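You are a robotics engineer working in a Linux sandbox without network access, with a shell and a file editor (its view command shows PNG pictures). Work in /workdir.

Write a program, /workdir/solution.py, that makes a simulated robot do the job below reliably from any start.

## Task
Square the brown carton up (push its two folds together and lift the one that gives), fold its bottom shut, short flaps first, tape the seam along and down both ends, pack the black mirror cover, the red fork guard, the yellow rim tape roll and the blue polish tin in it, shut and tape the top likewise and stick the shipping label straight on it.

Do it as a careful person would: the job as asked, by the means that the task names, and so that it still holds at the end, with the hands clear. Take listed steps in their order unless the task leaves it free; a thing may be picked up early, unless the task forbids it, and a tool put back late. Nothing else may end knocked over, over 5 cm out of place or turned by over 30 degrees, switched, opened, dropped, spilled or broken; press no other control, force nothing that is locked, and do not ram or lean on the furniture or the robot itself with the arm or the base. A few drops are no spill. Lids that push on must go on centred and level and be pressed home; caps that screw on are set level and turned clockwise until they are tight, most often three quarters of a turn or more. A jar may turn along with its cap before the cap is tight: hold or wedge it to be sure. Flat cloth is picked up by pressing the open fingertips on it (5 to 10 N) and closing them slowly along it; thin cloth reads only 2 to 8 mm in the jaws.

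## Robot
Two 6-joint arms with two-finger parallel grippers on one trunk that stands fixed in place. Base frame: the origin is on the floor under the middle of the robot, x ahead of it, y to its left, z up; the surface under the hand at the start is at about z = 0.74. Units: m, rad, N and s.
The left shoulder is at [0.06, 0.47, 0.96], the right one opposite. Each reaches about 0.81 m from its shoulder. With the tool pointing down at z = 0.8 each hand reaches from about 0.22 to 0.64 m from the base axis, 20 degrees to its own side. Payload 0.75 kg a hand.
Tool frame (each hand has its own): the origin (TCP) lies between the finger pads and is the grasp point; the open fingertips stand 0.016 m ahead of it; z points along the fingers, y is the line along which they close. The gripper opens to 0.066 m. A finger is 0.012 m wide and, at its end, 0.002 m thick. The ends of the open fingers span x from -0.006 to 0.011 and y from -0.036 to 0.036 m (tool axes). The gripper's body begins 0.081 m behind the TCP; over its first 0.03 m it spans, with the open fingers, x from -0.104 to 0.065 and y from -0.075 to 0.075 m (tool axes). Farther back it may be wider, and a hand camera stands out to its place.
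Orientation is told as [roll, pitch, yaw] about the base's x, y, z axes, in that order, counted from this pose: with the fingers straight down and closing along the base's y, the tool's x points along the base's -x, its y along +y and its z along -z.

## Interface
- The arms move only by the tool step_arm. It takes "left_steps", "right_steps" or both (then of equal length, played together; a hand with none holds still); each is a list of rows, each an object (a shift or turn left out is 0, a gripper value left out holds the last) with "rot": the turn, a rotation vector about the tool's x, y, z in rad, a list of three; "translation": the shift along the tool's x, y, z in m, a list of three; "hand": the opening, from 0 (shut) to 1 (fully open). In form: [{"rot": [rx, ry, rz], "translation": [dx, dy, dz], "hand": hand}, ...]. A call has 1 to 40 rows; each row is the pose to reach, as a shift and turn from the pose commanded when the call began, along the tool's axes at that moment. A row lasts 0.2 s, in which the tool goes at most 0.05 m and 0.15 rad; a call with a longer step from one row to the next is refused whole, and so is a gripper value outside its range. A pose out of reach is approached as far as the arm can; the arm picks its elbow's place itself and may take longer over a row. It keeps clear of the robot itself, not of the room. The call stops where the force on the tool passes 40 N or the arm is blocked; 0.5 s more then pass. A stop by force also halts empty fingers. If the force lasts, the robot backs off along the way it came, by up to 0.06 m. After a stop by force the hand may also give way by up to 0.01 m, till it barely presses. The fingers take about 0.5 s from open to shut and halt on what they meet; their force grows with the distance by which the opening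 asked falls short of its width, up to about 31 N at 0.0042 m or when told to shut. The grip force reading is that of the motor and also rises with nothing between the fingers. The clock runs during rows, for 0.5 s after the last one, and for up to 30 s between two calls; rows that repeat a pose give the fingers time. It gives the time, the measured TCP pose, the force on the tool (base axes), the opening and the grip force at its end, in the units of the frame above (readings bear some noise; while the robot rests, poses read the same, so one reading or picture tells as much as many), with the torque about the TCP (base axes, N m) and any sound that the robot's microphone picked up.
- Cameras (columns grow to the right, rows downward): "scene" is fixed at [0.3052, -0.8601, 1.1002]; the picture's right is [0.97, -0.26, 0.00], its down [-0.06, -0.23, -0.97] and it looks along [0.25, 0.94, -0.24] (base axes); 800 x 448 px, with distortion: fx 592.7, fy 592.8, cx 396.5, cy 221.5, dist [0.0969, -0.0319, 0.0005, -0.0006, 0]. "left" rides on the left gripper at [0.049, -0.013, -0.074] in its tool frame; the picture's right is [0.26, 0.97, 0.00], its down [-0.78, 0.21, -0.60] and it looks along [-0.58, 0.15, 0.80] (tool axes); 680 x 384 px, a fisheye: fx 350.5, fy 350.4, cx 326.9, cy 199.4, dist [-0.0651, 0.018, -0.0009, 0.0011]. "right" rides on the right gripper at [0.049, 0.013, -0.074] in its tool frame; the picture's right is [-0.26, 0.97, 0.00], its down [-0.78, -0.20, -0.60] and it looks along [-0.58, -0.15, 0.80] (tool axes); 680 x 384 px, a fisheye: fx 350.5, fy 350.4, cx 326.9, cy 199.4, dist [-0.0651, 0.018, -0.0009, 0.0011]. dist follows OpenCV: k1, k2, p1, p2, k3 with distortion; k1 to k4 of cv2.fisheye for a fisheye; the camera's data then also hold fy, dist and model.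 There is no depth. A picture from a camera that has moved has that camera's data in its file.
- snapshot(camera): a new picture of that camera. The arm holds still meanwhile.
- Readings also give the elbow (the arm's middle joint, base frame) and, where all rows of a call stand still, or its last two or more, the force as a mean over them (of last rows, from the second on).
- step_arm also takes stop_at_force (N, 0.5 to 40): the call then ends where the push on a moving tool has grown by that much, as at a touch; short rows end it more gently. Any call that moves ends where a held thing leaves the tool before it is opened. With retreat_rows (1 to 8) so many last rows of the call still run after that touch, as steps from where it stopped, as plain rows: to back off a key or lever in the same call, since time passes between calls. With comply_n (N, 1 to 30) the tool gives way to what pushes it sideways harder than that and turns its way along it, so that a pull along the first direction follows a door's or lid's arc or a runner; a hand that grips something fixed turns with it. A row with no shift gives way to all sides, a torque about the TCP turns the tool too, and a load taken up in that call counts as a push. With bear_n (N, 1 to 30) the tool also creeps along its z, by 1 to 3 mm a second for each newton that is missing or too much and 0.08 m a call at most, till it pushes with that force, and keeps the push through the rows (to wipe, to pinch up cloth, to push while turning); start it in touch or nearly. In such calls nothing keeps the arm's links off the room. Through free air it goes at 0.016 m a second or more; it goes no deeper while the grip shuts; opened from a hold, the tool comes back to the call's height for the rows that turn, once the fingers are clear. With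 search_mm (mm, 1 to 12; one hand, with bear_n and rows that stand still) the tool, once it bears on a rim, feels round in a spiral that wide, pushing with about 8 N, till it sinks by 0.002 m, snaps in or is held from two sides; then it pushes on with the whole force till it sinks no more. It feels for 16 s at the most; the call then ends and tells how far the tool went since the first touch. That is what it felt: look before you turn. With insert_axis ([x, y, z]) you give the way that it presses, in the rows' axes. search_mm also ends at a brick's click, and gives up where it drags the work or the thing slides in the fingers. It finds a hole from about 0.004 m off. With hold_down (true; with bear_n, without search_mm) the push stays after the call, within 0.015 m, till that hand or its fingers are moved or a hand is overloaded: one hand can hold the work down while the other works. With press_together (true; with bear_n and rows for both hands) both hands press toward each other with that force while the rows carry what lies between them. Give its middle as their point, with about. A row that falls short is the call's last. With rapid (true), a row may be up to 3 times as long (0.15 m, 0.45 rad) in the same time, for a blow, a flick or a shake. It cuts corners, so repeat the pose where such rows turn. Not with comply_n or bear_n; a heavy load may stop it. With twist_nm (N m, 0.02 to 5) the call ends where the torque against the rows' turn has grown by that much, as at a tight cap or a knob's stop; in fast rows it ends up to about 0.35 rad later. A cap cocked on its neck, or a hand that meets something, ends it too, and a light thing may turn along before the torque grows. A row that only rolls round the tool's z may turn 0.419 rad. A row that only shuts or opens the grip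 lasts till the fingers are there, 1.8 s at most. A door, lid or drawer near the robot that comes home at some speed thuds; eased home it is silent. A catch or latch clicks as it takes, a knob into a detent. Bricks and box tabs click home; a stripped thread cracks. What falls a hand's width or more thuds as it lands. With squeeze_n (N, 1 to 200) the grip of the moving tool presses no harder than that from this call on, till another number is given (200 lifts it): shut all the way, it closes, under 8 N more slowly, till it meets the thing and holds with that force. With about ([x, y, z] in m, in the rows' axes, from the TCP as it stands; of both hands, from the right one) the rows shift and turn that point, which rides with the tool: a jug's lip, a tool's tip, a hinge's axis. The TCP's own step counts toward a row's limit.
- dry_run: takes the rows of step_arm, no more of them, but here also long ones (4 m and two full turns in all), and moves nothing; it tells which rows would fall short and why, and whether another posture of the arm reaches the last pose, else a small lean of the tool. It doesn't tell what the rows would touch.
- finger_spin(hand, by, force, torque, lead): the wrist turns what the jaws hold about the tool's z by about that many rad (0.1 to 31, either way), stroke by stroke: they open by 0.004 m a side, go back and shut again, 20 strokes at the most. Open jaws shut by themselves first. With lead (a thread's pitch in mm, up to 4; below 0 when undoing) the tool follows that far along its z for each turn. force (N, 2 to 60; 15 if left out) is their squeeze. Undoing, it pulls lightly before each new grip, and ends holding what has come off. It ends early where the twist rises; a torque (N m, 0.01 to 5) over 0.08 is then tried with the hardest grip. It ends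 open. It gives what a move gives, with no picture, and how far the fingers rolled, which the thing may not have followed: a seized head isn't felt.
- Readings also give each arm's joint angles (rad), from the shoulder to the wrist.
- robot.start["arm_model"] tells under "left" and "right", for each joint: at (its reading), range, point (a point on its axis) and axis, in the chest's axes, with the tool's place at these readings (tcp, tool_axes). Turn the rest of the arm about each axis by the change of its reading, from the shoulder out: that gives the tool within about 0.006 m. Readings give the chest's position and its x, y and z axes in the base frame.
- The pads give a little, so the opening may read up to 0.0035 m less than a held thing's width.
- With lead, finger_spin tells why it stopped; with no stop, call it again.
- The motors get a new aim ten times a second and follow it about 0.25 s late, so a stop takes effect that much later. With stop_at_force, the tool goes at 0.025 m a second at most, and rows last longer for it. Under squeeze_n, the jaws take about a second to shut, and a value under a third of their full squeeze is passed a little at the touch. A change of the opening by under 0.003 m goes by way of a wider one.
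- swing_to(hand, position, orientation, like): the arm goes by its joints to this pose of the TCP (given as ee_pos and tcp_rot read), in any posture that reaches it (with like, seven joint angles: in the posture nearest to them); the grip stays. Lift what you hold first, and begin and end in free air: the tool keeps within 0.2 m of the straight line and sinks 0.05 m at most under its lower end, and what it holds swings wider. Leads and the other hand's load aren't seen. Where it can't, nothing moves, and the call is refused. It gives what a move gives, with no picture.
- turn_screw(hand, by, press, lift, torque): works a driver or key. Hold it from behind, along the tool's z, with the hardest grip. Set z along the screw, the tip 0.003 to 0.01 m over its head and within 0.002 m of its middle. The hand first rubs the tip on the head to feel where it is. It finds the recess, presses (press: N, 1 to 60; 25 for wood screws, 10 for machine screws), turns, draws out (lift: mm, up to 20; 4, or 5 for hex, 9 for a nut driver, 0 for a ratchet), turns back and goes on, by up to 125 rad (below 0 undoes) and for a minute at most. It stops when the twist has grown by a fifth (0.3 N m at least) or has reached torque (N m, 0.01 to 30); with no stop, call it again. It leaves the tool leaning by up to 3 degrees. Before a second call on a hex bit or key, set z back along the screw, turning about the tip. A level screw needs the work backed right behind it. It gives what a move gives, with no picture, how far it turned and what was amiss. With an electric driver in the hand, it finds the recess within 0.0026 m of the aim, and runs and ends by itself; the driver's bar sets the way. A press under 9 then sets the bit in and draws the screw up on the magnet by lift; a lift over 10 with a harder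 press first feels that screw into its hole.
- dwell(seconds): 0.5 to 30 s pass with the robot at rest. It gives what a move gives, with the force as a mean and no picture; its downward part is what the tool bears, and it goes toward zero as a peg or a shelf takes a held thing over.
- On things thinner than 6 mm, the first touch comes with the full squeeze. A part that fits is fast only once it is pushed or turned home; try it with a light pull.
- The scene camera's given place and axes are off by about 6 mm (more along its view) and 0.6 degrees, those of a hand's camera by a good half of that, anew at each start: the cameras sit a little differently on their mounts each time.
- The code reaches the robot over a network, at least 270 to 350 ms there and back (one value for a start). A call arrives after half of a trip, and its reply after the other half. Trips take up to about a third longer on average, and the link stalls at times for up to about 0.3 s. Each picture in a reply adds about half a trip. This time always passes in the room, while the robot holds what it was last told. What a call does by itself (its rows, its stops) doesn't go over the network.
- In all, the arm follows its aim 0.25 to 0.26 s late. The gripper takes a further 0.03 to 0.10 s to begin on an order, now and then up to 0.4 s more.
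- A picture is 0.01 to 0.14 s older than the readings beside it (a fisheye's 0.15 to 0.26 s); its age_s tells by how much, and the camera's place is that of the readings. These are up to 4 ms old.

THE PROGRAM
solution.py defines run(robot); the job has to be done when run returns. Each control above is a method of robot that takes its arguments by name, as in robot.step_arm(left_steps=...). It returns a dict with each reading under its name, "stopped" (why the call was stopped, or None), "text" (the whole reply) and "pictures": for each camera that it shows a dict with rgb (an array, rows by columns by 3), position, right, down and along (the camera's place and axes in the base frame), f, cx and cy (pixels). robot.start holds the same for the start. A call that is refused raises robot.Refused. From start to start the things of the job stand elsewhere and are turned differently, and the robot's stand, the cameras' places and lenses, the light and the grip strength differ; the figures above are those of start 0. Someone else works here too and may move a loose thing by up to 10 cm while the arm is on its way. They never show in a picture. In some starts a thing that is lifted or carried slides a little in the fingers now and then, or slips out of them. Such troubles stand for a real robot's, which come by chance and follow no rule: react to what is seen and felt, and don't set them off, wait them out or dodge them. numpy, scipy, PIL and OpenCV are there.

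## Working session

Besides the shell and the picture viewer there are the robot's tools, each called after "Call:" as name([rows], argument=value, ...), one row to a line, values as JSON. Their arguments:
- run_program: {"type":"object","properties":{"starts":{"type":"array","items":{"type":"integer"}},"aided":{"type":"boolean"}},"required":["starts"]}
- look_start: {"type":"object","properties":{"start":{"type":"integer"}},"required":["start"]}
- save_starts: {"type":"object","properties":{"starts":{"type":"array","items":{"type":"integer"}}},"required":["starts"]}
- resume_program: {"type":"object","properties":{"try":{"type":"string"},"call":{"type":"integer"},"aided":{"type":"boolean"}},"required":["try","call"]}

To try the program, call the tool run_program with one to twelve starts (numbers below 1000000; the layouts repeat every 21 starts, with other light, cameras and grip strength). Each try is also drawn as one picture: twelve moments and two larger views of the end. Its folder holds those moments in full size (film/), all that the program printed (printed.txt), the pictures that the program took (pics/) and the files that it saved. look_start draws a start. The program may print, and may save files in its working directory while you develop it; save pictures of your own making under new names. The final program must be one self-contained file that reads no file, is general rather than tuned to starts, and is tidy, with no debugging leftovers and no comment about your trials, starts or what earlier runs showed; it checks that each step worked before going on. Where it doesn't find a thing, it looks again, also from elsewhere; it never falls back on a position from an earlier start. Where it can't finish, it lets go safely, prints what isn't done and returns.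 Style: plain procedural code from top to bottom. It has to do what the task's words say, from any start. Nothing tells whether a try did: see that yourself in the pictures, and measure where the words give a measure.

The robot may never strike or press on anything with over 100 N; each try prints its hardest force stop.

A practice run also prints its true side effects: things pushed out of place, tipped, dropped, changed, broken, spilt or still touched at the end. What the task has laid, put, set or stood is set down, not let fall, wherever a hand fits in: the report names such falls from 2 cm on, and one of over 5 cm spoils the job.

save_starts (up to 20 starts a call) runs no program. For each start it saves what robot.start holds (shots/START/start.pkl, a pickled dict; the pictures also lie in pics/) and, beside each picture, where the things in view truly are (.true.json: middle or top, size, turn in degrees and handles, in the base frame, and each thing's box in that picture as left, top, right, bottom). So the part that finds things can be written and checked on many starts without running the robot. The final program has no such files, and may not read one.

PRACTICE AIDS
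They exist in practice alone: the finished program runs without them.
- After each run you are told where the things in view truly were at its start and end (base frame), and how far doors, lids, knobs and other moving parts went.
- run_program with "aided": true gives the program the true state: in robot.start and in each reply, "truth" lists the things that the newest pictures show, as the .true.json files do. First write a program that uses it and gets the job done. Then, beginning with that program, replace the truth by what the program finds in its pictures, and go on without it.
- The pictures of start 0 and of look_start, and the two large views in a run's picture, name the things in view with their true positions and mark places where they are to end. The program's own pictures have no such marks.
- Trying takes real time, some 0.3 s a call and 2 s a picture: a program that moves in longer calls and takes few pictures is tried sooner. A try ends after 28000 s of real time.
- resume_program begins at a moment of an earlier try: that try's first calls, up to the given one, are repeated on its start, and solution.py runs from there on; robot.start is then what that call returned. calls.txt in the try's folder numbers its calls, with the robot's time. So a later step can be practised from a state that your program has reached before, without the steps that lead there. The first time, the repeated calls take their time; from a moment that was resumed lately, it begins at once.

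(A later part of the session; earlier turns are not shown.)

```bash
cd /workdir && cat src/c_find.py
```

```text
# ---------------------------------------------------------------- shapes in pictures

def block(middle, a, b, c):
    """Corners of a block with the half edges a, b and c."""
    return middle + np.array(list(product((1, -1), repeat=3))) @ np.array([a, b, c])


def drum(middle, radius, half):
    """Points on the rims of a cylinder that stands along z."""
    return middle + np.array([radius * level(a) + s * half * Z for a in range(0, 360, 20) for s in (1, -1)])


def outline(view, solids):
    """Dots on the outline of some convex solids, as (weights of their corners, direction, outward side)."""
    corners = np.concatenate(solids)
    seen = (corners - view.pose[0]) @ view.pose[1]
    flat = (seen[:, :2] / np.maximum(seen[:, 2:], 0.02)).astype(np.float32)
    ends = np.cumsum([len(solid) for solid in solids])
    hulls = [end - len(solid) + cv2.convexHull(flat[end - len(solid):end], returnPoints=False).ravel() for solid, end in zip(solids, ends)]
    dots, pick = [], np.eye(len(corners))
    for hull in hulls:
        for i, j in zip(hull, np.roll(hull, -1)):
            length, out = np.linalg.norm(corners[j] - corners[i]), unit((flat[j] - flat[i])[::-1] * vec(1, -1))
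            for t in np.linspace(0, 1, 2 * round(length / 0.005) + 1)[1::2]:
                weights = (1 - t) * pick[i] + t * pick[j]
                spot = weights @ seen
                beside = tuple(spot[:2] / max(spot[2], 0.02) + 0.008 * out)
                if all(cv2.pointPolygonTest(flat[other], beside, False) < 0 for other in hulls):
                    dots.append((weights, (corners[j] - corners[i]) / length, view.pose[1][:, :2] @ out))
    return [np.array(column) for column in zip(*dots)]


def rim_of(test):
    """An edge strength for find_edges: the step in colour where `test` ceases to hold."""
    def strength(rgb, tone):
        inside, outside = test(tone), ~test(tone) & (tone[..., 2] > HIDDEN)
        step = ahead(rgb, -4) - ahead(rgb, 4)
        slope = (fall(rgb) * step).sum(2) / (np.linalg.norm(step, axis=2) + 1)
        return slope / 6 * (ahead(inside, -3) & ahead(inside, -5) & ahead(outside, 3) & ahead(outside, 5))
    return strength


def agreement(views, solids, test):
    """The share of the solids' outline along which the pictures show the right colour inside and another outside."""
    good = bad = dots = 0
    for view in views:
        weights, _, out = outline(view, solids)
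        points = weights @ np.concatenate(solids)
        middle = project(view, points)
        step = project(view, points + out * 1e-4) - middle
        step *= 4 / np.linalg.norm(step, axis=1, keepdims=True)
        inside, outside = sample(view.tone, np.array([middle - step, middle + step]), -9.0)
        good += (test(inside) & ~test(outside) & (outside[:, 2] > HIDDEN)).sum()
        bad += (test(outside) | ~test(inside) & (inside[:, 2] > -0.7)).sum()
        dots += len(points)
    return good / max(good + bad, 0.3 * dots)


def softened(errors):
    """Errors whose squares grow only in proportion when they are large."""
    return errors / (1 + errors ** 2) ** 0.25


def fit_shape(views, shape, start, spread, test):
    """The numbers x, near `start`, for which the solids shape(x) match the pictures, or None."""
    def errors(x):
        corners = np.concatenate(shape(x))
        return np.concatenate([misfit(v, dots[0] @ corners, e) for v, dots, e in zip(views, outlines, edges)])

    x, spread = np.array(start, float), np.array(spread, float)
    for reach in (36, 20, 10, 5, 3):
        outlines = [outline(v, shape(x)) for v in views]
        edges = [find_edges(v, (dots[0] @ np.concatenate(shape(x)), *dots[1:]), reach, rim_of(test)) for v, dots in zip(views, outlines)]
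        x = least_squares(lambda x: np.r_[softened(errors(x) / 2), 3 * (x - start) / spread], x, x_scale=spread, max_nfev=8).x
    return x if agreement(views, shape(x), test) > 0.68 else None


def patches(view, test, z):
    """Each patch of a colour that shows whole, laid on the level z: its middle, the way it is longest, its length and its width."""
    mask = cv2.morphologyEx(test(view.tone).astype(np.uint8), cv2.MORPH_OPEN, np.ones((3, 3)))
    mask = cv2.morphologyEx(mask, cv2.MORPH_CLOSE, np.ones((5, 5)))
    unseen = cv2.dilate((view.tone[..., 2] <= HIDDEN).astype(np.uint8), np.ones((5, 5)), borderValue=1)
    found = []
    for contour in cv2.findContours(mask, cv2.RETR_EXTERNAL, cv2.CHAIN_APPROX_NONE)[0]:
        pixels = contour[:, 0]
        if len(pixels) > 40 and unseen[pixels[:, 1], pixels[:, 0]].sum() < 4:
            points = on_level(view, pixels, z)[:, :2]
            (x, y), sides, angle = cv2.minAreaRect(points.astype(np.float32))
            found.append(SimpleNamespace(at=vec(x, y, z), along=level(angle + 90 * (sides[1] > sides[0])), length=max(sides), width=min(sides),
                                         pixels=pixels, points=points))
    return [patch for patch in found if 0.18 < patch.at[0] < 0.85 and abs(patch.at[1]) < 0.68]


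def tones_at(view, points):
    """The colours at those of the points that show in the picture."""
    tone = sample(view.tone, project(view, points)[None], -9.0)[0]
    return tone[tone[:, 2] > HIDDEN]


# ---------------------------------------------------------------- the carton

def standing_shape(x, rim):
    """Solids of the standing carton; x holds its place, heading and skew, then the near, far, left and right flaps' angles."""
    at, d, n = vec(x[0], x[1], rim), level(x[2]), level(x[2] - 90 + x[3])
    down = Z * (TABLE - rim) / 2
    solids = [np.vstack([block(at + down, d * LONG, n * (SHORT + CARD), down), block(at + down, d * (LONG + CARD), n * SHORT, down)])]
    for angle, out, hinge, side in zip(x[4:], (d, -d, n, -n), (LONG, LONG, SHORT, SHORT), (n * 0.0715, n * 0.0715, d * 0.102, d * 0.102)):
        up = leaning(Z, -out, angle)
        middle = at + out * (hinge + CARD / 2) + up * FLAP / 2 - Z * CARD * (hinge == LONG)
        solids.append(block(middle, up * FLAP / 2, side, leaning(out, Z, angle) * CARD / 2))
    return solids


def lying_shape(x):
    """The carton lying on a long wall; x holds the place that it had when flat and how far its walls are raised."""
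    u = level(x[2])
    left, rise = vec(x[0], x[1], TABLE) + 0.179 * u, 0.148 * leaning(-u, Z, x[3])
    edge = np.array([left, left - 0.21 * u, left - 0.21 * u + rise, left + rise])
    edge = np.vstack([edge, edge + 0.007 * Z])
    return [np.vstack([edge + s * 0.125 * np.cross(u, Z) for s in (1, -1)])]


def carton_at(x, y, angle, rim, flaps, skew=0.0):
    """The standing carton: the middle of its rim, the ways to its near end and to its left side, and its flaps' angles."""
    top = rim + FLAP * np.cos(np.radians(min(np.abs(flaps).min(), 90)))
    return SimpleNamespace(at=vec(x, y, rim), d=level(angle), n=level(angle - 90), angle=angle, skew=skew, flaps=np.array(flaps, float), top=top)


def numbers(box):
    return np.r_[box.at[:2], box.angle, box.skew, box.flaps]


def fit_standing(views, box):
    """The carton as the pictures show it, near where `box` says, or None."""
    spread = np.r_[0.06, 0.06, 25, 15, np.where(np.abs(box.flaps) < 5, 2, 15)]
    x = fit_shape(views, lambda x: standing_shape(x, box.at[2]), numbers(box), spread, is_carton)
    return None if x is None else carton_at(*x[:3], box.at[2], x[4:], x[3])


def see(hand):
    return hide_fingers(look(hand), width(hand))


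def sight(hand, target, azimuth, elevation, distance):
    """A pose within reach from which the hand's camera looks at `target`, as nearly as may be in the given way."""
    at, axes = nominal_mount(hand)
    home = heading(target - vec(0.06, 0.47 * SIDE[hand], 0))
    poses = []
    for drawn, lowered, roll in product((0, 0.5, 1), (0, 12, 24), (0, 30, -30, 60, -60, 90, -90, 130, -130, 180)):
        ahead_of = level(azimuth + drawn * wrap(home - azimuth))
        along = leaning(ahead_of, -Z, elevation - lowered)
        R = turn(along, roll) @ tool_axes(along, -ahead_of) @ tool_axes(axes[:, 2], X).T
        pose = placed(at, R, target - distance * along)
        poses.append((min(room(hand, [pose])[0] - 0.12, 5 * headroom(hand, pose) - 0.05), pose))
        if poses[-1][0] > 0:
            break
    return max(poses, key=lambda scored: scored[0])[1]


def look_at(target, azimuths, elevation, distance):
    """Pictures of a place, one from each hand named in `azimuths`, with the fingers open."""
    for hand, azimuth in azimuths.items():
        travel(hand, sight(hand, target, azimuth, elevation, distance))
    go({hand: [aim(hand)] for hand in azimuths}, dict.fromkeys(azimuths, 1), rest=2)
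    return [see(hand) for hand in azimuths]


def find_standing(box):
    """Look at the standing carton, which should be about as `box` says, though its flaps may not. Gives it as it is, or None."""
    state.box, at = box, box.at
    others = [[short, short, left, right] for short in (88, 40) for left, right in ((45, 45), (0, 0), (-35, -35), (45, -10), (-10, 45))]
    for attempt, (azimuth, distance) in enumerate(((65, 0.38), (40, 0.42), (90, 0.42))):
        views = look_at(vec(*at[:2], box.at[2] - 0.02), {"left": -azimuth, "right": azimuth}, 48, distance)
        found = fit_standing(views, box)
        if not found:
            rough = rough_place(views, TABLE + 0.05, (LONG + 0.01, SHORT + 0.01), box.angle + np.arange(-60, 61, 4))
            at = at if rough is None else rough
            found = rough is not None and fit_standing(views, carton_at(*rough, box.at[2], box.flaps, box.skew))
        if not found and attempt and box.flaps.any():
            guesses = [carton_at(*box.at[:2], box.angle, box.at[2], flaps, box.skew) for flaps in others]
            guesses.sort(key=lambda guess: -agreement(views, standing_shape(numbers(guess), box.at[2]), is_carton))
            found = next(filter(None, (fit_standing(views, guess) for guess in guesses[:3])), None)
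        if found:
            state.box = found
            return found
    return None


def refind(box, flaps=None):
    found = find_standing(box if flaps is None else carton_at(*box.at[:2], box.angle, box.at[2], flaps))
    if not found:
        raise Trouble("the carton does not stand as it should")
    return found


def fit_lying(views, place):
    return fit_shape(views, lying_shape, place, [0.06, 0.06, 25, 12], is_carton)


def find_lying(place):
    """Look for the carton lying on a long wall, about at `place`. Gives its place and how far its walls are raised, or None."""
    at = place
    for azimuth in (65, 30, 90):
        views = look_at(vec(*at[:2], TABLE), {"left": -azimuth, "right": azimuth}, 52, 0.42)
        for raised in (2, 25, 55, 90):
            half = LONG + SHORT * level(raised)[0]
            rough = rough_place(views, TABLE + 0.005 + SHORT * level(raised)[1], (half, 0.125), range(30, 151, 3))
            if rough is not None:
                at = rough
                found = fit_lying(views, np.r_[rough[:2] + (half - 0.179) * level(rough[2])[:2], rough[2], raised])
                if found is not None:
                    return np.r_[found[:3], found[3] if found[3] > 6 else 2]
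    return None


def free_table(place):
    """A map of how far each spot of the table is from the nearest thing, the flat carton at `place` apart."""
    dx, dy = np.meshgrid(MAP_X - place[0], MAP_Y - place[1], indexing="ij")
    a, b = level(place[2])[:2]
    under = (np.abs(dx * a + dy * b) < 0.195) & (np.abs(dy * a - dx * b) < 0.14)
    free = cv2.morphologyEx((survey(state.views, is_carton, TABLE)[1] | under).astype(np.uint8), cv2.MORPH_CLOSE, np.ones((3, 3)))
    return CELL * (cv2.distanceTransform(free, cv2.DIST_L2, 5) - cv2.distanceTransform(1 - free, cv2.DIST_L2, 5))


def roomiest(free, places, corners, enough):
    """Of some places (x, y, heading), best first, the one that leaves an outline the most room, up to `enough`."""
    edge = np.concatenate([np.linspace(a, b, 16) for a, b in zip(corners, np.roll(corners, 1, axis=0))])

    def score(place):
        x, y = (edge @ turn(Z, place[2]).T)[:, :2].T + np.array(place)[:2, None]
        spare = free[np.searchsorted(MAP_X, x - CELL / 2), np.searchsorted(MAP_Y, y - CELL / 2)].min()
        return min(spare, enough) - 0.2 * np.linalg.norm(np.subtract(place, places[0]) * vec(1, 1, 0.002))
    return max(places, key=score)


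# ---------------------------------------------------------------- the other things

def is_black(tone):
    return (tone[..., 2] < -0.75) & (tone[..., 2] > HIDDEN)


def is_red(tone):
    return (tone[..., 0] > 1.1) & (tone[..., 1] > -0.1)


def is_yellow(tone):
    return (tone[..., 0] > 0.25) & (tone[..., 0] < 0.6) & (tone[..., 1] < -0.55) & (tone[..., 2] > HIDDEN)


def is_blue(tone):
    return (tone[..., 0] < 0.1) & (tone[..., 1] > 0.55)


def is_white(tone):
    return (np.hypot(tone[..., 0] - 0.25, tone[..., 1] - 0.14) < 0.15) & (tone[..., 2] > 0.05)


def is_tape(tone):
    return (tone[..., 0] > 0.52) & (tone[..., 0] < 1.1) & (tone[..., 1] < -0.28)


def spot(view, test, z, length, breadth, allowed=lambda at: at[1] > -0.48):
    """The patch of this colour that has about this length and breadth, or None."""
    fitting = [p for p in patches(view, test, z)
               if -0.015 < p.length - length < 0.03 and -0.018 < p.width - breadth < 0.03 and allowed(p.at)]
    return min(fitting, key=lambda p: abs(p.length - length) + abs(p.width - breadth), default=None)


def beside_carton(at):
    """Whether a place is on the left part of the table, where the goods lie, and outside the carton."""
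    return at[1] > -0.08 and max(abs((at - state.box.at) @ state.box.d) - LONG, abs((at - state.box.at) @ state.box.n) - SHORT) > 0.01


def spot_gun(view):
    """The tape gun lying on its side, by the red hub of its roll and its red handle, or None."""
    hub = spot(view, is_red, 0.794, 0.066, 0.066)
    handles = [p for p in patches(view, is_red, 0.769) if 0.11 < p.length < 0.16 and p.width < 0.05]
    for handle in handles if hub else ():
        angle = heading(hub.at - handle.at) - heading(GUN_ROLL - GUN_HANDLE)
        if abs(np.linalg.norm((hub.at - handle.at)[:2]) - np.linalg.norm(GUN_ROLL - GUN_HANDLE)) < 0.012 and abs(wrap(heading(handle.along) - angle, 180)) < 10:
            return SimpleNamespace(at=vec(*hub.at[:2], 0.769) - turn(Z, angle) @ GUN_ROLL, angle=angle, handle=handle)
    return None


def seek(hand, what, spotter, places, distance):
    """Find a thing and measure it from close above: first where it was last seen, then from above each of some places."""
    known = next(filter(None, map(spotter, state.views[::-1])), None)
    targets = ([known.at] if known else []) + [vec(x, y, TABLE) for x, y in places]
    for k, target in enumerate(targets):
        far = distance if known and k == 0 else 0.38
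        for _ in range(3):
            view, = look_at(target, {hand: heading(target - vec(0.06, 0.47 * SIDE[hand], 0))}, 80, far)
            state.views.append(view)
            thing = spotter(view)
            if not thing:
                break
            if far == distance and np.linalg.norm((thing.at - target)[:2]) < 0.03:
                return thing
            target, far = thing.at, distance
    raise Trouble(f"the {what} was not found")


def still_there(view, patch):
    """Whether no bare table shows where a patch was."""
    inner = patch.at + 0.7 * (np.c_[patch.points, np.full(len(patch.points), patch.at[2])] - patch.at)
    tones = tones_at(view, inner)
    return len(tones) > 10 and (is_table(tones) & ~is_black(tones)).mean() < 0.1
```

```bash
cd /workdir && cat src/d_steps.py
```

```text
# ---------------------------------------------------------------- squaring the carton

def fold_pose(s, place, angle, push, lift=0.0, gap=0.0, trim=0.0):
    """A hand against the lying carton's left or right fold, when its walls are raised by `angle`; `trim` raises the right hand alone."""
    u = level(place[2])
    foot = vec(place[0], place[1], TABLE) - 0.018 * np.cross(u, Z) + u * (0.15 * np.cos(np.radians(angle)) + 0.01 * np.sin(np.radians(angle)) - 0.174)
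    left = foot + 0.21 * u + Z * np.interp(angle, [15, 30], [0.004, 0.007])
    right = foot + 0.15 * leaning(-u, Z, angle) + (0.0015 + trim) * Z
    force = s * push * unit(right - left)
    if s > 0:
        force = force - Z * np.interp(angle, [2, 10, 30], [2, 1, 0]) * (lift == 0)
        return *placed(BACK_EDGE, inward(u, np.interp(angle, [20, 70], [67, 48])), left + lift * Z + gap * u / 10), force
    return *placed(BACK_EDGE, inward(-u, np.interp(angle, [20, 40], [73, 76])), right + lift * Z - gap * u), force


def give():
    """By how much the two hands have come nearer to each other than they were sent, as when they push on nothing."""
    return np.linalg.norm(aim("left")[0] - aim("right")[0]) - np.linalg.norm(where("left")[0] - where("right")[0])


def diagonal(angle):
    """How far apart the two folds are when the walls are raised by `angle`."""
    return 2 * np.linalg.norm(LONG * X + SHORT * level(angle))


def corner_pose(s, middle, line, angle, tipped, slope, push, gap=0.0):
    """A hand at one of the two folds, the carton held between them along `line` and tipped about that."""
    out = s * level(line)
    R = inward(out, slope, turn(level(line), tipped) @ -Z)
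    return *placed(BACK_EDGE, R, middle + out * (diagonal(angle) / 2 - 0.003 + gap)), -out * push


def slant(angle):
    """By how much the line through the two folds is turned from the long walls."""
    return heading(LONG * X + SHORT * level(angle))


def reach_folds(place):
    """Hold both hands just above the folds of the lying carton. Gives its place as they see it, or None."""
    for _ in range(4):
        angle = place[3]
        if np.linalg.norm(aim("left")[0] - fold_pose(1, place, angle, 0, 0.04)[0]) > 0.04:
            travel_both(fold_pose, (place, angle, 0, 0.12, 0.015), (place, angle, 0), (place, max(angle, 30), 0))
        both(fold_pose, (place, angle, 0, 0.04, 0.015), grip=dict.fromkeys(SIDE, 0.75), rest=1)
        checked = fit_lying([see(hand) for hand in SIDE], place)
        if checked is not None and np.linalg.norm((checked - place)[:2]) < 0.006:
            return place
        place = find_lying(place)
        if place is None:
            break
    return None


def push_folds(place, lower):
    """Push the folds together and raise the right one, its fingers `lower` than usual. Tells whether the carton is between the hands."""
    angle, trim = place[3], -lower
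    both(fold_pose, (place, angle, 0, 0.02, 0.015), (place, angle, 0, 0, 0.015, trim + 0.001), pace=0.008)
    for stage in ((0, 0, 0.007), (2, 0, 0), (6, 0, 0)):
        both(fold_pose, (place, angle, *stage, trim), pace=0.008)
        trim -= 0.8 * np.clip(where("right")[0][2] - fold_pose(-1, place, angle, *stage, -lower)[0][2], -0.001, 0.004)
    hardest = min(16, *[firmest(hand, fold_pose(s, place, angle, 1)) for hand, s in SIDE.items()])
    raising = [(place, a, min(hardest, 4 / np.sin(np.radians(a))), 0, 0, trim) for a in (4, 8, 15, 20, 30) if a > angle]
    if both(fold_pose, *raising, (place, max(angle, 30), min(hardest - 2, 8)), pace=0.012, rest=1) and give() < 0.013:
        return True
    go({hand: [shifted(aim(hand), 0.03 * s * level(place[2]) + 0.02 * Z)] for hand, s in SIDE.items()}, pace=0.012)
    return False


def stand_up(place, stand):
    """Lift the carton between its two folds, tip it, stand it on its top flaps and let it spring back. Tells whether the hands got through."""
    angle = max(place[3], 50)
    lifted = vec(place[0], place[1], TABLE + 0.08) - 0.018 * level(place[2] - 90)
    high, low = (vec(stand[0], stand[1], TABLE + z) for z in (0.225, 0.146))
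    tipping = [(high, stand[2], angle + a / 3, a, 35 - a / 6, 6 - a / 90) for a in range(0, 91, 15)]
    went = (both(corner_pose, (lifted, place[2], angle - 10, 0, 55, 7), pace=0.012)
            and both(corner_pose, *tipping, (low + 0.03 * Z, stand[2], angle + 40, 90, 20, 5), pace=0.015)
            and both(corner_pose, (low, stand[2], angle + 52, 90, 20, 4), pace=0.008, rest=8)
            and both(corner_pose, (low, stand[2], 55, 90, 20, 0), pace=0.008))
    go({hand: [shifted(aim(hand), s * 0.04 * level(stand[2]) + 0.03 * Z)] for hand, s in SIDE.items()}, pace=0.015)
    return went


def fork_pose(s, box, angle, push, gap=0.0):
    """A half open hand astride one of the standing carton's two folds, these pushed together till they are opened by `angle`."""
    line = box.angle + 180 + slant(90 + box.skew)
    out = s * level(line - slant(angle) + angle / 2)
    inside = 0.0165 / np.tan(np.radians(angle / 2)) - CARD / np.sin(np.radians(angle / 2))
    fold = box.at - 0.05 * Z + s * level(line) * (diagonal(angle) / 2 + gap)
    return *placed(BACK_EDGE, inward(out, 30), fold - inside * out), -s * level(line) * push


def overbend(box, bend):
    """Push the standing carton's folds together past square, so that it springs back to square."""
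    now = 90 + box.skew
    stages = [(box, angle, 4) for angle in np.linspace(now + 5, bend, 5)]
    travel_both(fork_pose, (box, now, 0, 0.07), *stages)
    both(fork_pose, (box, now, 0, 0.035), grip=dict.fromkeys(SIDE, 0.5))
    if both(fork_pose, (box, now, 0), *stages, pace=0.008):
        state.robot.dwell(seconds=15)
    both(fork_pose, (box, 110, 1), (box, 85, 0), (box, 85, 0, 0.02), pace=0.008)
    both(fork_pose, (box, 85, 0, 0.07))
    return refind(carton_at(*box.at[:2], box.angle + slant(now) - slant(95), UPTURNED, box.flaps, 5))


def square_up(place, stand):
    """Square the carton up and stand it on its top flaps. Gives it as it stands."""
    place, box = np.r_[place, 2], None
    for attempt in range(5):
        place = reach_folds(place)
        if place is not None and push_folds(place, 0.001 * (attempt % 3)) and stand_up(place, stand):
            box = find_standing(carton_at(stand[0], stand[1], stand[2] - slant(72) + 180, UPTURNED, [0] * 4, -18))
        if box or place is None:
            break
        state.box = None
        place = find_lying(place)
        if place is None:
            break
    if not box:
        raise Trouble("the carton could not be opened and stood up")
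    for bend in (129, 133, 133):
        box = overbend(box, bend)
        if -4 < box.skew < 16:
            return box
    raise Trouble("the carton does not stay square")


# ---------------------------------------------------------------- flaps

def pinch_pose(s, box, angle, lift=0.0):
    """A hand astride the left or right long flap, which leans out by `angle`."""
    out = s * box.n
    up = leaning(Z, out, angle)
    return box.at + out * SHORT + s * 0.04 * box.d + CARD / 2 * leaning(out, -Z, angle) + (0.0545 + lift) * up, tool_axes(-up, box.d)


def on_way_to(box, site, share):
    at = box.at[:2] + share * (site[:2] - box.at[:2])
    return carton_at(*at, box.angle + share * wrap(site[2] - box.angle), box.at[2], box.flaps)


def turn_to(box, site):
    """Turn the empty carton to the site's heading, by its standing left flap."""
    for _ in range(3):
        if abs(wrap(site[2] - box.angle)) < 12:
            return box
        way = [pinch_pose(1, on_way_to(box, site, share), 0, 0.002) for share in np.linspace(0, 1, 5)]
        park("right")
        travel("left", pinch_pose(1, box, 0, 0.06), *way)
        move("left", pinch_pose(1, box, 0), grip=1, pace=0.02)
        set_grip("left", 0)
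        move("left", *way, shifted(way[-1], -0.002 * Z), pace=0.012)
        set_grip("left", 1)
        move("left", shifted(way[-1], 0.06 * Z))
        box = refind(on_way_to(box, site, 1))
    raise Trouble("the carton could not be turned")


def splay(box, site):
    """Pinch both long flaps, bring the carton to the site and bend them out of the way."""
    for _ in range(3):
        def held(s, lift):
            return pinch_pose(s, box, np.clip(-box.flaps[2 + (s < 0)], -12, 45), lift)

        there = on_way_to(box, site, 1)
        for hand, s in SIDE.items():
            travel(hand, held(s, 0.06), held(s, 0), pinch_pose(s, there, 70))
        both(held, (0.05,), grip=dict.fromkeys(SIDE, 1), rest=1)
        both(held, (0,), pace=0.02)
        go({hand: [aim(hand)] for hand in SIDE}, dict.fromkeys(SIDE, 0), rest=3)
        both(pinch_pose, *[(there, angle) for angle in range(10, 71, 15) if angle > -box.flaps[2:].max()], (there, 70), pace=0.012, rest=15)
        both(pinch_pose, (there, 55), (there, 40), pace=0.012)
        both(pinch_pose, (there, 40), grip=dict.fromkeys(SIDE, 0.6), rest=2)
        both(pinch_pose, (there, 40, 0.06))
        box = refind(there, [*box.flaps[:2], -38, -38])
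        if box.flaps[2:].max() < -25 and np.linalg.norm(box.at[:2] - site[:2]) < 0.015:
            return box
    raise Trouble("the long flaps do not stay open")


def flap_pose(hinge, out, angle, radius, slope, push):
    """A shut hand on the outside of a flap that is folded in by `angle`."""
    face = leaning(out, Z, angle)
    edge = CAMERA_EDGE if angle > slope else BACK_EDGE
    point = hinge + (radius + CAMERA_EDGE[0] - edge[0]) * leaning(Z, -out, angle) + CARD * face
    return *placed(edge, inward(out, slope), point), -push * face


def short_flap_pose(s, box, angle, press, lift=0.0):
    """The left hand on the near short flap, from its end; the right hand on the far one, from the side."""
    out, push = s * box.d, press * np.interp(angle, [0, 25], [1, 3])
    hinge = box.at + out * LONG + 0.02 * box.n + (lift - CARD) * Z
    if s > 0:
        return flap_pose(hinge, out, angle, 0.048, np.interp(angle, [0, 115, 140], [45, 50, 63]), push)
    R = turn(np.cross(Z, out), np.interp(angle, [0, 90, 140], [24, 12, 0])) @ inward(-box.n, np.interp(angle, [0, 75], [50, 65]))
    point = hinge + np.interp(angle, [45, 90], [0.06, 0.054]) * leaning(Z, -out, angle) + CARD * leaning(out, Z, angle)
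    return *placed(CAMERA_EDGE + 0.002 * np.sign(R[:, 1] @ -out) * Y, R, point), -push * leaning(out, Z, angle)


def long_flap_pose(s, box, angle, press, lift=0.0):
    """A shut hand on a long flap. While that leans out, the hand stands steep against its edge, so as not to lift the carton."""
    out = s * box.n
    hinge = box.at + out * SHORT + lift * Z
    if angle >= 0:
        return flap_pose(hinge, out, angle, np.interp(angle, [0, 90], [0.04, 0.046]), np.interp(angle, [0, 25], [67, 45]), 4.5 * press)
    return flap_pose(hinge - FLAP * np.sin(np.radians(angle)) * out + angle / 3000 * Z, out, 0, 0.04, 67, press * np.interp(angle, [-40, 0], [1, 4]))


def fold_short_flaps(box):
    """Press the short flaps well past level and hold them there, so that they stay down. Tells whether they went."""
    stages = [(box, angle, 1) for angle in (*range(0, 90, 15), *np.linspace(90, 143, 5))]
    go({hand: [aim(hand)] for hand in SIDE}, dict.fromkeys(SIDE, 0), rest=2)
    travel_both(short_flap_pose, (box, -17, 0, 0.05), *stages)
    went = both(short_flap_pose, (box, -15, 0), *stages, pace=0.01, rest=1) and max(map(lag, SIDE)) < 0.012
    if went:
        state.robot.dwell(seconds=30)
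    both(short_flap_pose, *[(box, angle, 0) for angle in range(130, 59, -14)], (box, 60, 0, 0.06), pace=0.012)
    return went


def fold_long_flaps(box):
    """Press the long flaps flat over the short ones and hold them there. Tells whether they went."""
    stages = [(box, angle, 1) for angle in (-40, -20, *range(0, 91, 15))]
    go({hand: [aim(hand)] for hand in SIDE}, dict.fromkeys(SIDE, 0), rest=2)
    travel_both(long_flap_pose, (box, -70, 0, 0.06), *stages)
    both(long_flap_pose, (box, -70, 0))
    went = both(long_flap_pose, *stages[:5], pace=0.01, rest=1) and max(map(lag, SIDE)) < 0.015
    went = went and both(long_flap_pose, *stages[5:], pace=0.008, rest=1) and max(where(hand)[0][2] - aim(hand)[0][2] for hand in SIDE) < 0.008
    if went:
        state.robot.dwell(seconds=30)
        both(long_flap_pose, *[(box, angle, 0) for angle in (75, 60, 45)], pace=0.01)
    both(long_flap_pose, (box, 25, 0), (box, 20, 0, 0.06), pace=0.015)
    return went


def fold_flaps(box, site):
    """Fold the short flaps and then the long ones, which stay up a little till they are taped."""
    for _ in range(3):
        if fold_short_flaps(box):
            box = refind(box, [88, 88, *box.flaps[2:]])
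            if fold_long_flaps(box):
                box = refind(box, [88, 88, 52, 52])
                if box.flaps[2:].min() > 35:
                    return box
        box = splay(refind(box), site)
    raise Trouble("the flaps do not fold")


# ---------------------------------------------------------------- turning the carton over

def hug_pose(s, middle, n, turned, push, gap=0.0):
    """A hand against the middle of a long wall. The left one turns the carton, the right one is the pivot."""
    turned *= s > 0
    slope = 40 - 0.4 * turned
    R = inward(s * n, slope, turn(n, -turned) @ -Z) @ ROLLED
    edge = TIP + (CAMERA_EDGE - TIP) * np.clip(slope / 10, -1, 1)
    return *placed(edge, R, middle + s * n * (SHORT + CARD + gap)), -s * n * push + 0.4 * Z * (middle[2] > 0.9)


def turn_over(box, site):
    """Turn the carton from its top flaps onto its taped bottom."""
    held, n = box.at - 0.0625 * Z, level(site[2] - 90)
    high, low = vec(site[0] + 0.012, site[1] + 0.025, 0.94), vec(site[0], site[1], UPRIGHT - 0.037)
    stages = [(held + 0.09 * Z, box.n, 0, 0, 0.07), (held, box.n, 0, 0, 0.02), (held, box.n, 0, 6)]
    stages += [(high, n, turned, 6) for turned in range(0, 181, 15)] + [(low + 0.02 * Z, n, 180, 6), (low, n, 180, 6)]
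    travel_both(hug_pose, *stages)
    both(hug_pose, stages[1], grip={"left": 1, "right": 0})
    both(hug_pose, stages[2], pace=0.008)
    both(hug_pose, stages[3], pace=0.015)
    both(hug_pose, *stages[4:-2])
    both(hug_pose, *stages[-2:], pace=0.01, rest=1)
    both(hug_pose, (low, n, 180, 0, 0.02), (low + 0.14 * Z, n, 180, 0, 0.06), pace=0.015)
    return refind(carton_at(*site, UPRIGHT, [0] * 4))
```

```bash
cd /workdir && cat src/e_tape.py src/f_pack.py src/g_run.py
```

```text
# ---------------------------------------------------------------- taping

def gun_grasp(gun, slope, lift=0.0, load=0.0, along=-0.036):
    """The right hand on the handle of the gun as it lies on the table."""
    R = turn(Z, gun.angle)
    return gun.at + R @ vec(along, GUN_HANDLE[1], lift - 0.006), R @ inward(-X, slope) @ ROLLED, load * Z


def gun_frame(box, along, height, lean, side=0.0, cant=0.0):
    """The gun's roller and axes over the seam: so far from the far end and above the flaps, its handle leaning ahead."""
    nose = -leaning(Z, box.d, lean)
    roller = box.at + (along - LONG - CARD) * box.d + (height + CARD / 2) * Z + side * box.n
    return roller, np.column_stack([nose, np.cross(-box.n, nose), -box.n]) @ turn(Y, cant)


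def gun_pose(held, frame, push=0 * Z):
    """The hand's pose that puts the gun into a frame with its roller pushing; `held` is the hand's pose in the gun's frame."""
    roller, axes = frame
    tcp, weight = roller + axes @ (held[0] - GUN_ROLLER), GUN_WEIGHT * Z
    return tcp, axes @ held[1], np.r_[push + weight, np.cross(roller - tcp, push) + np.cross(axes @ (0.03 * X - held[0]), weight)]


def settled_grip():
    """The hand's pose in the gun's frame, once the gun has swung in the fingers till its handle rests on the hand."""
    return vec(-0.0515, -0.0175, -0.0205), inward(-X, 42.5) @ ROLLED


def holds_gun():
    return width("right") > 0.012


def take_gun(box):
    """Find the gun and lift it. Gives where it lay."""
    for _ in range(4):
        gun = seek("right", "tape gun", spot_gun, [(0.38, -0.27), (0.3, -0.36), (0.48, -0.36), (0.3, -0.14), (0.5, -0.14), (0.38, 0.1)], 0.3)
        later = [gun_pose(settled_grip(), gun_frame(box, *stage)) for stage in ((-0.04, 0.06, 0), (0, -0.05, 0), (0.24, -0.01, 58))]
        travel("right", gun_grasp(gun, 80, 0.09), gun_grasp(gun, 80), gun_grasp(gun, 80, 0.2), *later)
        move("right", gun_grasp(gun, 80, 0.07), grip=1, rest=1)
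        if not still_there(see("right"), gun.handle):
            continue
        move("right", gun_grasp(gun, 80), pace=0.012)
        set_grip("right", 0, squeeze_n=12)
        if holds_gun():
            move("right", gun_grasp(gun, 80, 0.04, 2), gun_grasp(gun, 80, 0.15, GUN_WEIGHT), pace=0.012, rest=2)
        set_grip("right", 0, squeeze_n=200)
        if holds_gun():
            return gun
        set_grip("right", 1)
    raise Trouble("the tape gun could not be picked up")


def return_gun(gun):
    """Lay the gun down where it lay."""
    move("right", gun_grasp(gun, 70, 0.22, GUN_WEIGHT, -0.04), gun_grasp(gun, 70, 0.11, GUN_WEIGHT, -0.04))
    set_grip("right", 0, squeeze_n=14)
    move("right", gun_grasp(gun, 72, 0.02, 2, -0.04), gun_grasp(gun, 72, 0, 0, -0.04), pace=0.01, rest=1)
    set_grip("right", 1, squeeze_n=200)
    move("right", gun_grasp(gun, 72, 0.15, 0, -0.04))


def sight_gun(frame):
    """The hand's pose in the gun's frame as the left camera sees it, the gun being about in `frame`, or None."""
    def moved(x):
        axes = frame[1] @ turn(Y, x[2])
        return frame[0] + frame[1] @ vec(x[0], 0, x[1]), axes

    def shape(x):
        roller, axes = moved(x)
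        roll, nose = drum(GUN_ROLL, 0.053, 0.024), drum(GUN_ROLLER, 0.0125, 0.024)
        return [roller + (solid - GUN_ROLLER) @ axes.T for solid in (roll, np.vstack([nose, drum(GUN_ROLL - 0.04 * Y, 0.012, 0.024)]))]

    view = see("left")
    for shift in (0, 0.025, -0.025):
        x = fit_shape([view], shape, [0, shift, np.degrees(-shift / 0.19)], [0.04, 0.05, 12], is_tape)
        if x is not None:
            (roller, axes), (tcp, R) = moved(x), where("right")
            return GUN_ROLLER + axes.T @ (tcp - roller), axes.T @ R
    return None


def straddle_pose(box, lift, push=0.0, along=0.06, yaw=0.0):
    """The open left hand on both long flaps, astride the seam near the near end."""
    return *placed(CAMERA_EDGE, inward(level(box.angle + yaw), 50), box.at + along * box.d + (lift + CARD / 2) * Z), -push * Z


def steady_pose(box, lift, push=0.0, side=0.055):
    """The open left hand on the left flap, clear of the gun's way."""
    return *placed(CAMERA_EDGE, inward(box.n, 35), box.at + side * box.n + (lift + CARD / 2) * Z), -push * Z


def lay_tape(box):
    """Roll one strip up the far end, along the seam and down the near end, and cut it, while the left hand holds the carton."""
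    def roll(*stages, pace=0.01):
        poses = [gun_pose(held, gun_frame(box, *stage), push) for push, *stage in stages]
        return move("right", *poses, pace=pace, rest=2) and holds_gun()

    held, free, d, end = settled_grip(), 0 * Z, box.d, 2 * (LONG + CARD)
    travel("left", straddle_pose(box, 0.11), straddle_pose(box, 0), steady_pose(box, 0))
    move("left", straddle_pose(box, 0.06), grip=1)
    move("left", straddle_pose(box, 0, 3), straddle_pose(box, 0, 16), pace=0.012)
    over = (-0.035, 0.035, 6)
    laid = roll((free, -0.04, 0.09, 0, -0.08), (free, *over), pace=0.03)
    for _ in range(2):
        seen = laid and sight_gun(gun_frame(box, *over))
        held, laid = seen or held, bool(seen)
        laid = laid and roll((free, *over))
    laid = (laid and roll((free, -0.03, -0.046, 0), pace=0.02)
            and roll((5 * d, 0.005, -0.042, 0), (5 * d, 0.005, 0, 2), (free, 0.008, 0.004, 4), (free, 0.008, 0.022, 6), (free, 0.018, 0.02, 6))
            and roll((d - 5 * Z, 0.02, 0.013, 6), (-5 * Z, 0.08, 0.013, 8)))
    move("left", straddle_pose(box, 0), straddle_pose(box, 0.03, 0, 0.08), pace=0.01)
    if laid:
        move("left", shifted(straddle_pose(box, 0.04, 0, 0.06, -45), 0.09 * box.n), steady_pose(box, 0.03, 0, 0.07))
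        move("left", steady_pose(box, 0), steady_pose(box, 0, 18), pace=0.012)
        laid = (roll((-5 * Z, 0.15, 0.013, 40), (-5 * Z, end - 0.03, 0.013, 58, 0.003), (-5 * Z, end - 0.003, 0.013, 58, 0.003))
                and roll((-Z, end + 0.028, 0.014, 58, 0.005), (free, end + 0.028, -0.008, 58, 0.007, CANT))
                and roll((-4.5 * d, end + 0.008, -0.008, 58, 0.007, CANT), (-4.5 * d, end + 0.008, -0.041, 58, 0.005, CANT))
                and roll((-4.5 * d, end + 0.008, -0.041, 36, 0.005, CANT))
                and roll((free, end + 0.035, -0.041, 36, 0.005, CANT), (free, end + 0.035, 0.05, 36)))
        move("left", steady_pose(box, 0), steady_pose(box, 0.1, 0, 0.12))
    if not laid:
        move("right", (*shifted(aim("right"), 0.09 * Z), GUN_WEIGHT * Z * holds_gun()), pace=0.015)
    move("right", (*shifted(aim("right"), -0.2 * box.n + 0.04 * Z), GUN_WEIGHT * Z * holds_gun()))


def shows_tape(view, middles, across):
    """Whether a strip through these points is more orange than the card beside it, nearly all the way."""
    pixels = np.array([project(view, middles + v * across) for v in (-0.05, -0.012, -0.006, 0.006, 0.012, 0.05)])
    tone = sample(view.tone, pixels, -9.0)
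    orange = tone[..., 0] - tone[..., 1]
    seen = (tone[..., 2] > HIDDEN).all(0)
    return seen.mean() > 0.5 and (np.median(orange[1:-1], 0) > np.minimum(orange[0], orange[-1]) + 0.15)[seen].mean() > 0.85


def is_taped(box):
    """Look whether tape runs along the seam and down both ends."""
    if box.flaps[2:].min() < 80:
        return False
    for hand, s, azimuth in (("left", 1, -65), ("right", -1, 135)):
        end = box.at + s * box.d * (LONG + CARD)
        view, = look_at(end - s * 0.02 * box.d, {hand: azimuth}, 52, 0.24)
        if not (shows_tape(view, np.linspace(end - 0.008 * Z, end - 0.03 * Z, 12), box.n)
                and shows_tape(view, np.linspace(end - s * 0.008 * box.d, box.at, 30) + CARD / 2 * Z, box.n)):
            return False
    return True


def tape_seam(box):
    """Tape the folded flaps shut and put the gun back."""
    for _ in range(4):
        gun = take_gun(box)
        state.gun_home = state.gun_home or gun
        lay_tape(box)
        if holds_gun():
            return_gun(state.gun_home)
        box = refind(box, [90, 90, 80, 80])
        if is_taped(box):
            return box
    raise Trouble("the tape does not lie along the seam and down both ends")


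# ---------------------------------------------------------------- packing

def clearance(pose, points):
    """How far the hand stays from some points."""
    local = (points - pose[0]) @ pose[1]
    return min(np.linalg.norm(np.maximum(np.maximum(low - local, local - high), 0), axis=1).min() for low, high in HAND_BLOCKS)


def plan_grasp(box, thing, offset, ways, placing):
    """The poses that take a thing off the table: the grasp, drawn back along the fingers, and high above."""
    solids = standing_shape(numbers(box), box.at[2])
    points = np.concatenate([np.linspace(a, b, 12) for solid in solids for a, b in combinations(solid, 2)])
    plans = []
    for lean, x in product((20, 30, 40), ways):
        grasp = vec(*(thing.at - offset * x)[:2], TABLE + 0.022), inward(x, 90 - lean)
        back = shifted(grasp, -0.08 * grasp[1][:, 2])
        poses = [grasp, back, (vec(*back[0][:2], 0.96), back[1])]
        clear = min(clearance(between(a, b, t), points) for a, b in zip(poses, poses[1:]) for t in (0, 0.3, 0.6))
        plans.append((min(clear, 0.02) * 5 + min(room("left", poses + placing)[0], 0.15) - 0.002 * lean + 0.001 * (x @ box.n), poses))
    return max(plans, key=lambda plan: plan[0])[1]


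def pack_one(box, name, test, size, offset, along, roll, height):
    """Take one thing off the table and set it down in the carton, `along` from its middle toward the near end."""
    R = turn(box.n, roll) @ inward(box.n, 70)
    inside = vec(*box.at[:2], height) + along * box.d - 0.025 * box.n
    above = inside - 0.25 * along * box.d
    placing = [(vec(*above[:2], 0.96), R), (above + 0.01 * Z, R), (inside, R)]
    places = [(0.34, 0.34), (0.5, 0.44), (0.56, 0.25), (0.36, 0.52), (0.62, 0.08), (0.66, 0.42), (0.3, 0.2), (0.42, 0.22), (0.55, 0.56)]
    for _ in range(5):
        thing = seek("left", name, lambda view: spot(view, test, TABLE + size[2] / 2, *size[:2], beside_carton), places, 0.22)
        ways = [thing.along, -thing.along] if offset else [level(a) for a in range(0, 360, 20)]
        grasp, back, high = plan_grasp(box, thing, offset, ways, placing)
        travel("left", high, back, grasp, back, high, *placing)
        move("left", back, grip=1, rest=1)
        if not still_there(see("left"), thing):
            continue
        move("left", grasp, pace=0.01, rest=1)
        set_grip("left", 0, squeeze_n=15)
        if (width("left") > 0.015 and move("left", back, pace=0.015) and move("left", high, placing[0]) and width("left") > 0.015
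                and move("left", *placing[1:], pace=0.015, rest=1) and width("left") > 0.015 and lag("left") < 0.01):
            set_grip("left", min(1.0, (width("left") + 0.012) / OPENING), squeeze_n=200)
            move("left", shifted(placing[1], 0.01 * Z), placing[0], pace=0.02)
            return
        if width("left") > 0.015:
            move("left", (vec(*aim("left")[0][:2], 0.96), aim("left")[1]), high, back, grasp, pace=0.02)
        set_grip("left", 1, squeeze_n=200)
    raise Trouble(f"the {name} could not be put in")


def pack(box):
    """Put the long things across the carton's ends, the roll between them and the tin on the roll."""
    park("right")
    pack_one(box, "mirror cover", is_black, (0.102, 0.049, 0.03), 0.012, 0.042, 12, 0.779)
    pack_one(box, "fork guard", is_red, (0.13, 0.042, 0.025), 0.024, -0.06, -25, 0.778)
    pack_one(box, "rim tape roll", is_yellow, (0.056, 0.056, 0.02), 0.0, -0.01, 0, 0.776)
    pack_one(box, "polish tin", is_blue, (0.056, 0.056, 0.028), 0.0, -0.01, 0, 0.792)
    return refind(box)


# ---------------------------------------------------------------- the label

def tab_pose(point, along, slope):
    """The right fingertips at a point, pointing along the label and closing from above and below."""
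    return placed(TIP, tool_axes(leaning(along, -Z, slope), np.cross(Z, along)), point)


def spot_label(view):
    return spot(view, is_white, 0.815, 0.114, 0.076)


def take_label(laying):
    """Pinch the end of the label that stands out of its feeder and lift it off."""
    for _ in range(3):
        label = seek("right", "label", spot_label, [(0.58, -0.22), (0.68, -0.24), (0.56, -0.34), (0.56, -0.1), (0.45, -0.25)], 0.24)
        along = label.along * np.sign(label.along[0])
        front, inside, high = (tab_pose(label.at + (u - 0.057) * along + z * Z, along, 40) for u, z in ((-0.015, 0.003), (0.012, 0.003), (0, 0.14)))
        travel("right", shifted(front, 0.07 * Z), front, inside, high, laying)
        move("right", shifted(front, 0.05 * Z), grip=0.5, rest=1)
        if is_white(tones_at(see("right"), label.at + 0.7 * (np.c_[label.points, [0.815] * len(label.points)] - label.at))).mean() < 0.5:
            continue
        move("right", front, inside, pace=0.008, rest=1)
        set_grip("right", 0)
        return move("right", shifted(inside, 0.04 * Z), high, pace=0.008)
    raise Trouble("the label could not be taken")


def held_label(x, pose):
    """Corners of the label in the hand; x holds how far it stands out, its shift to the side, its turn and how it droops."""
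    tip, side, along = pose[0] + pose[1] @ TIP, pose[1][:, 0], pose[1][:, 2]
    along, side = leaning(along, side, x[2]), leaning(side, -along, x[2])
    down = np.cross(along, side) * np.sign(np.cross(along, side) @ -Z)
    start = tip + x[1] * side
    return np.array([start + x[0] * t * leaning(along, down, x[3] * t ** 0.5) + s * 0.038 * side for t in (0.15, 0.55, 1) for s in (1, -1)])


def dab_pose(box, point, lift, push=0.0):
    """The left fingertips on the label, one beside the other along the seam."""
    return *placed(CAMERA_EDGE, inward(box.n, 65), point + lift * Z), -push * Z


def stick_label(box):
    """Lay the label along the right long flap, its far end first, and press it on all over."""
    middle, along = box.at - 0.036 * box.n + CARD / 2 * Z, -box.d
    hover = tab_pose(middle - 0.025 * along + 0.105 * Z, along, 32)
    park("left")
    for _ in range(3):
        take_label(hover)
        move("right", hover, rest=1)
        views = look_at(middle + 0.02 * along + 0.06 * Z, {"left": box.angle + 130}, 50, 0.24)
        x = fit_shape(views, lambda x: [held_label(x, where("right"))], [0.107, 0, 0, 13], [0.015, 0.025, 12, 4], is_white)
        if x is not None:
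            break
        set_grip("right", 1)
    else:
        raise Trouble("the label does not stay in the fingers")

    def laying(height, back=0.0):
        reach = np.sqrt((x[0] - 0.001) ** 2 - min(height, 0.072) ** 2) + back
        point = middle + (0.057 - reach) * along - x[1] * np.cross(Z, along) + height * Z
        return placed(TIP, tab_pose(point, along, 32)[1] @ turn(Y, -x[2]), point)

    far = middle + 0.035 * along
    travel("left", dab_pose(box, far + 0.09 * box.n, 0.08), dab_pose(box, far, 0))
    move("right", *[laying(height) for height in (0.09, 0.075, 0.06, 0.045, 0.025, 0.012)], pace=0.008, rest=1)
    move("left", dab_pose(box, far, 0.03), grip=0)
    move("left", dab_pose(box, far, 0), dab_pose(box, far, 0, 5), pace=0.012, rest=1)
    set_grip("right", 0.15)
    move("right", laying(0.016, 0.015), laying(0.032, 0.035), pace=0.006)
    move("right", tab_pose(middle - 0.09 * along - 0.03 * box.n + 0.11 * Z, along, 55))
    move("left", dab_pose(box, far, 0), dab_pose(box, far, 0.02), pace=0.012)
    move("left", dab_pose(box, far + 0.12 * box.n, 0.06))
    park("right")
    move("left", dab_pose(box, middle, 0.02), grip=0.4)
    spots = [middle + u * along + v * box.n for v in (0, -0.026, 0.026) for u in (0.029, 0, -0.029)]
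    move("left", *[dab_pose(box, at, *stage) for at in spots for stage in ((0.015,), (0, 1), (0, 7), (0, 7), (0,), (0.015,))], pace=0.012)
    view, = look_at(middle, {"left": -70}, 70, 0.26)
    label = spot(view, is_white, middle[2], 0.114, 0.076)
    if not label or np.linalg.norm(label.at - middle) > 0.03 or abs(label.along @ box.n) > 0.1:
        raise Trouble("the label does not lie straight on the carton")


# ---------------------------------------------------------------- the job

def choose_places(place):
    """Where to stand the carton up, and where to fold, tape and pack it, clear of the other things."""
    free = free_table(place)
    bent = np.array([a * LONG * X + b * SHORT * level(130) for a, b in ((1, 1), (1, -1), (-1, -1), (-1, 1))]) @ turn(Z, -slant(130)).T
    square = np.array([vec(a * LONG, b * SHORT, 0) for a, b in ((1, 1), (1, -1), (-1, -1), (-1, 1))])
    stand = roomiest(free, list(product((0.36, 0.35, 0.37), (0.02, 0, -0.02, 0.04, 0.06), (90, 80, 100))), bent, 0.025)
    site = roomiest(free, list(product((0.362, 0.355, 0.37), (-0.02, -0.03, -0.01, 0), (158, 155))), square, 0.05)
    return np.array(stand), np.array(site)


def let_go():
    """Lay the gun down if it is still held, and take the hands clear."""
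    if state.gun_home and holds_gun() and width("right") < 0.03:
        return_gun(state.gun_home)
    for hand in SIDE:
        set_grip(hand, 1, squeeze_n=200)
    for hand in sorted(SIDE, key=lambda hand: -where(hand)[0][2]):
        try:
            park(hand)
        except Trouble as trouble:
            print(f"A hand is not parked: {trouble}.")


def run(robot):
    begin(robot)
    state.gun_home = None
    left_to_do = ["squaring up", "folding the bottom", "taping the bottom", "packing", "folding the top", "taping the top", "labelling"]
    try:
        place = calibrate()
        stand, site = choose_places(place)
        box = square_up(place, stand)
        left_to_do.pop(0)
        box = fold_flaps(splay(turn_to(box, site), site), site)
        left_to_do.pop(0)
        box = tape_seam(box)
        left_to_do.pop(0)
        box = pack(splay(turn_to(turn_over(box, site), site), site))
        left_to_do.pop(0)
        box = fold_flaps(box, site)
        left_to_do.pop(0)
        box = tape_seam(box)
        left_to_do.pop(0)
        stick_label(box)
    except (Trouble, robot.Refused) as trouble:
        print(f"Stopped: {trouble}. Not done: {', '.join(left_to_do)}.")
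    let_go()
```

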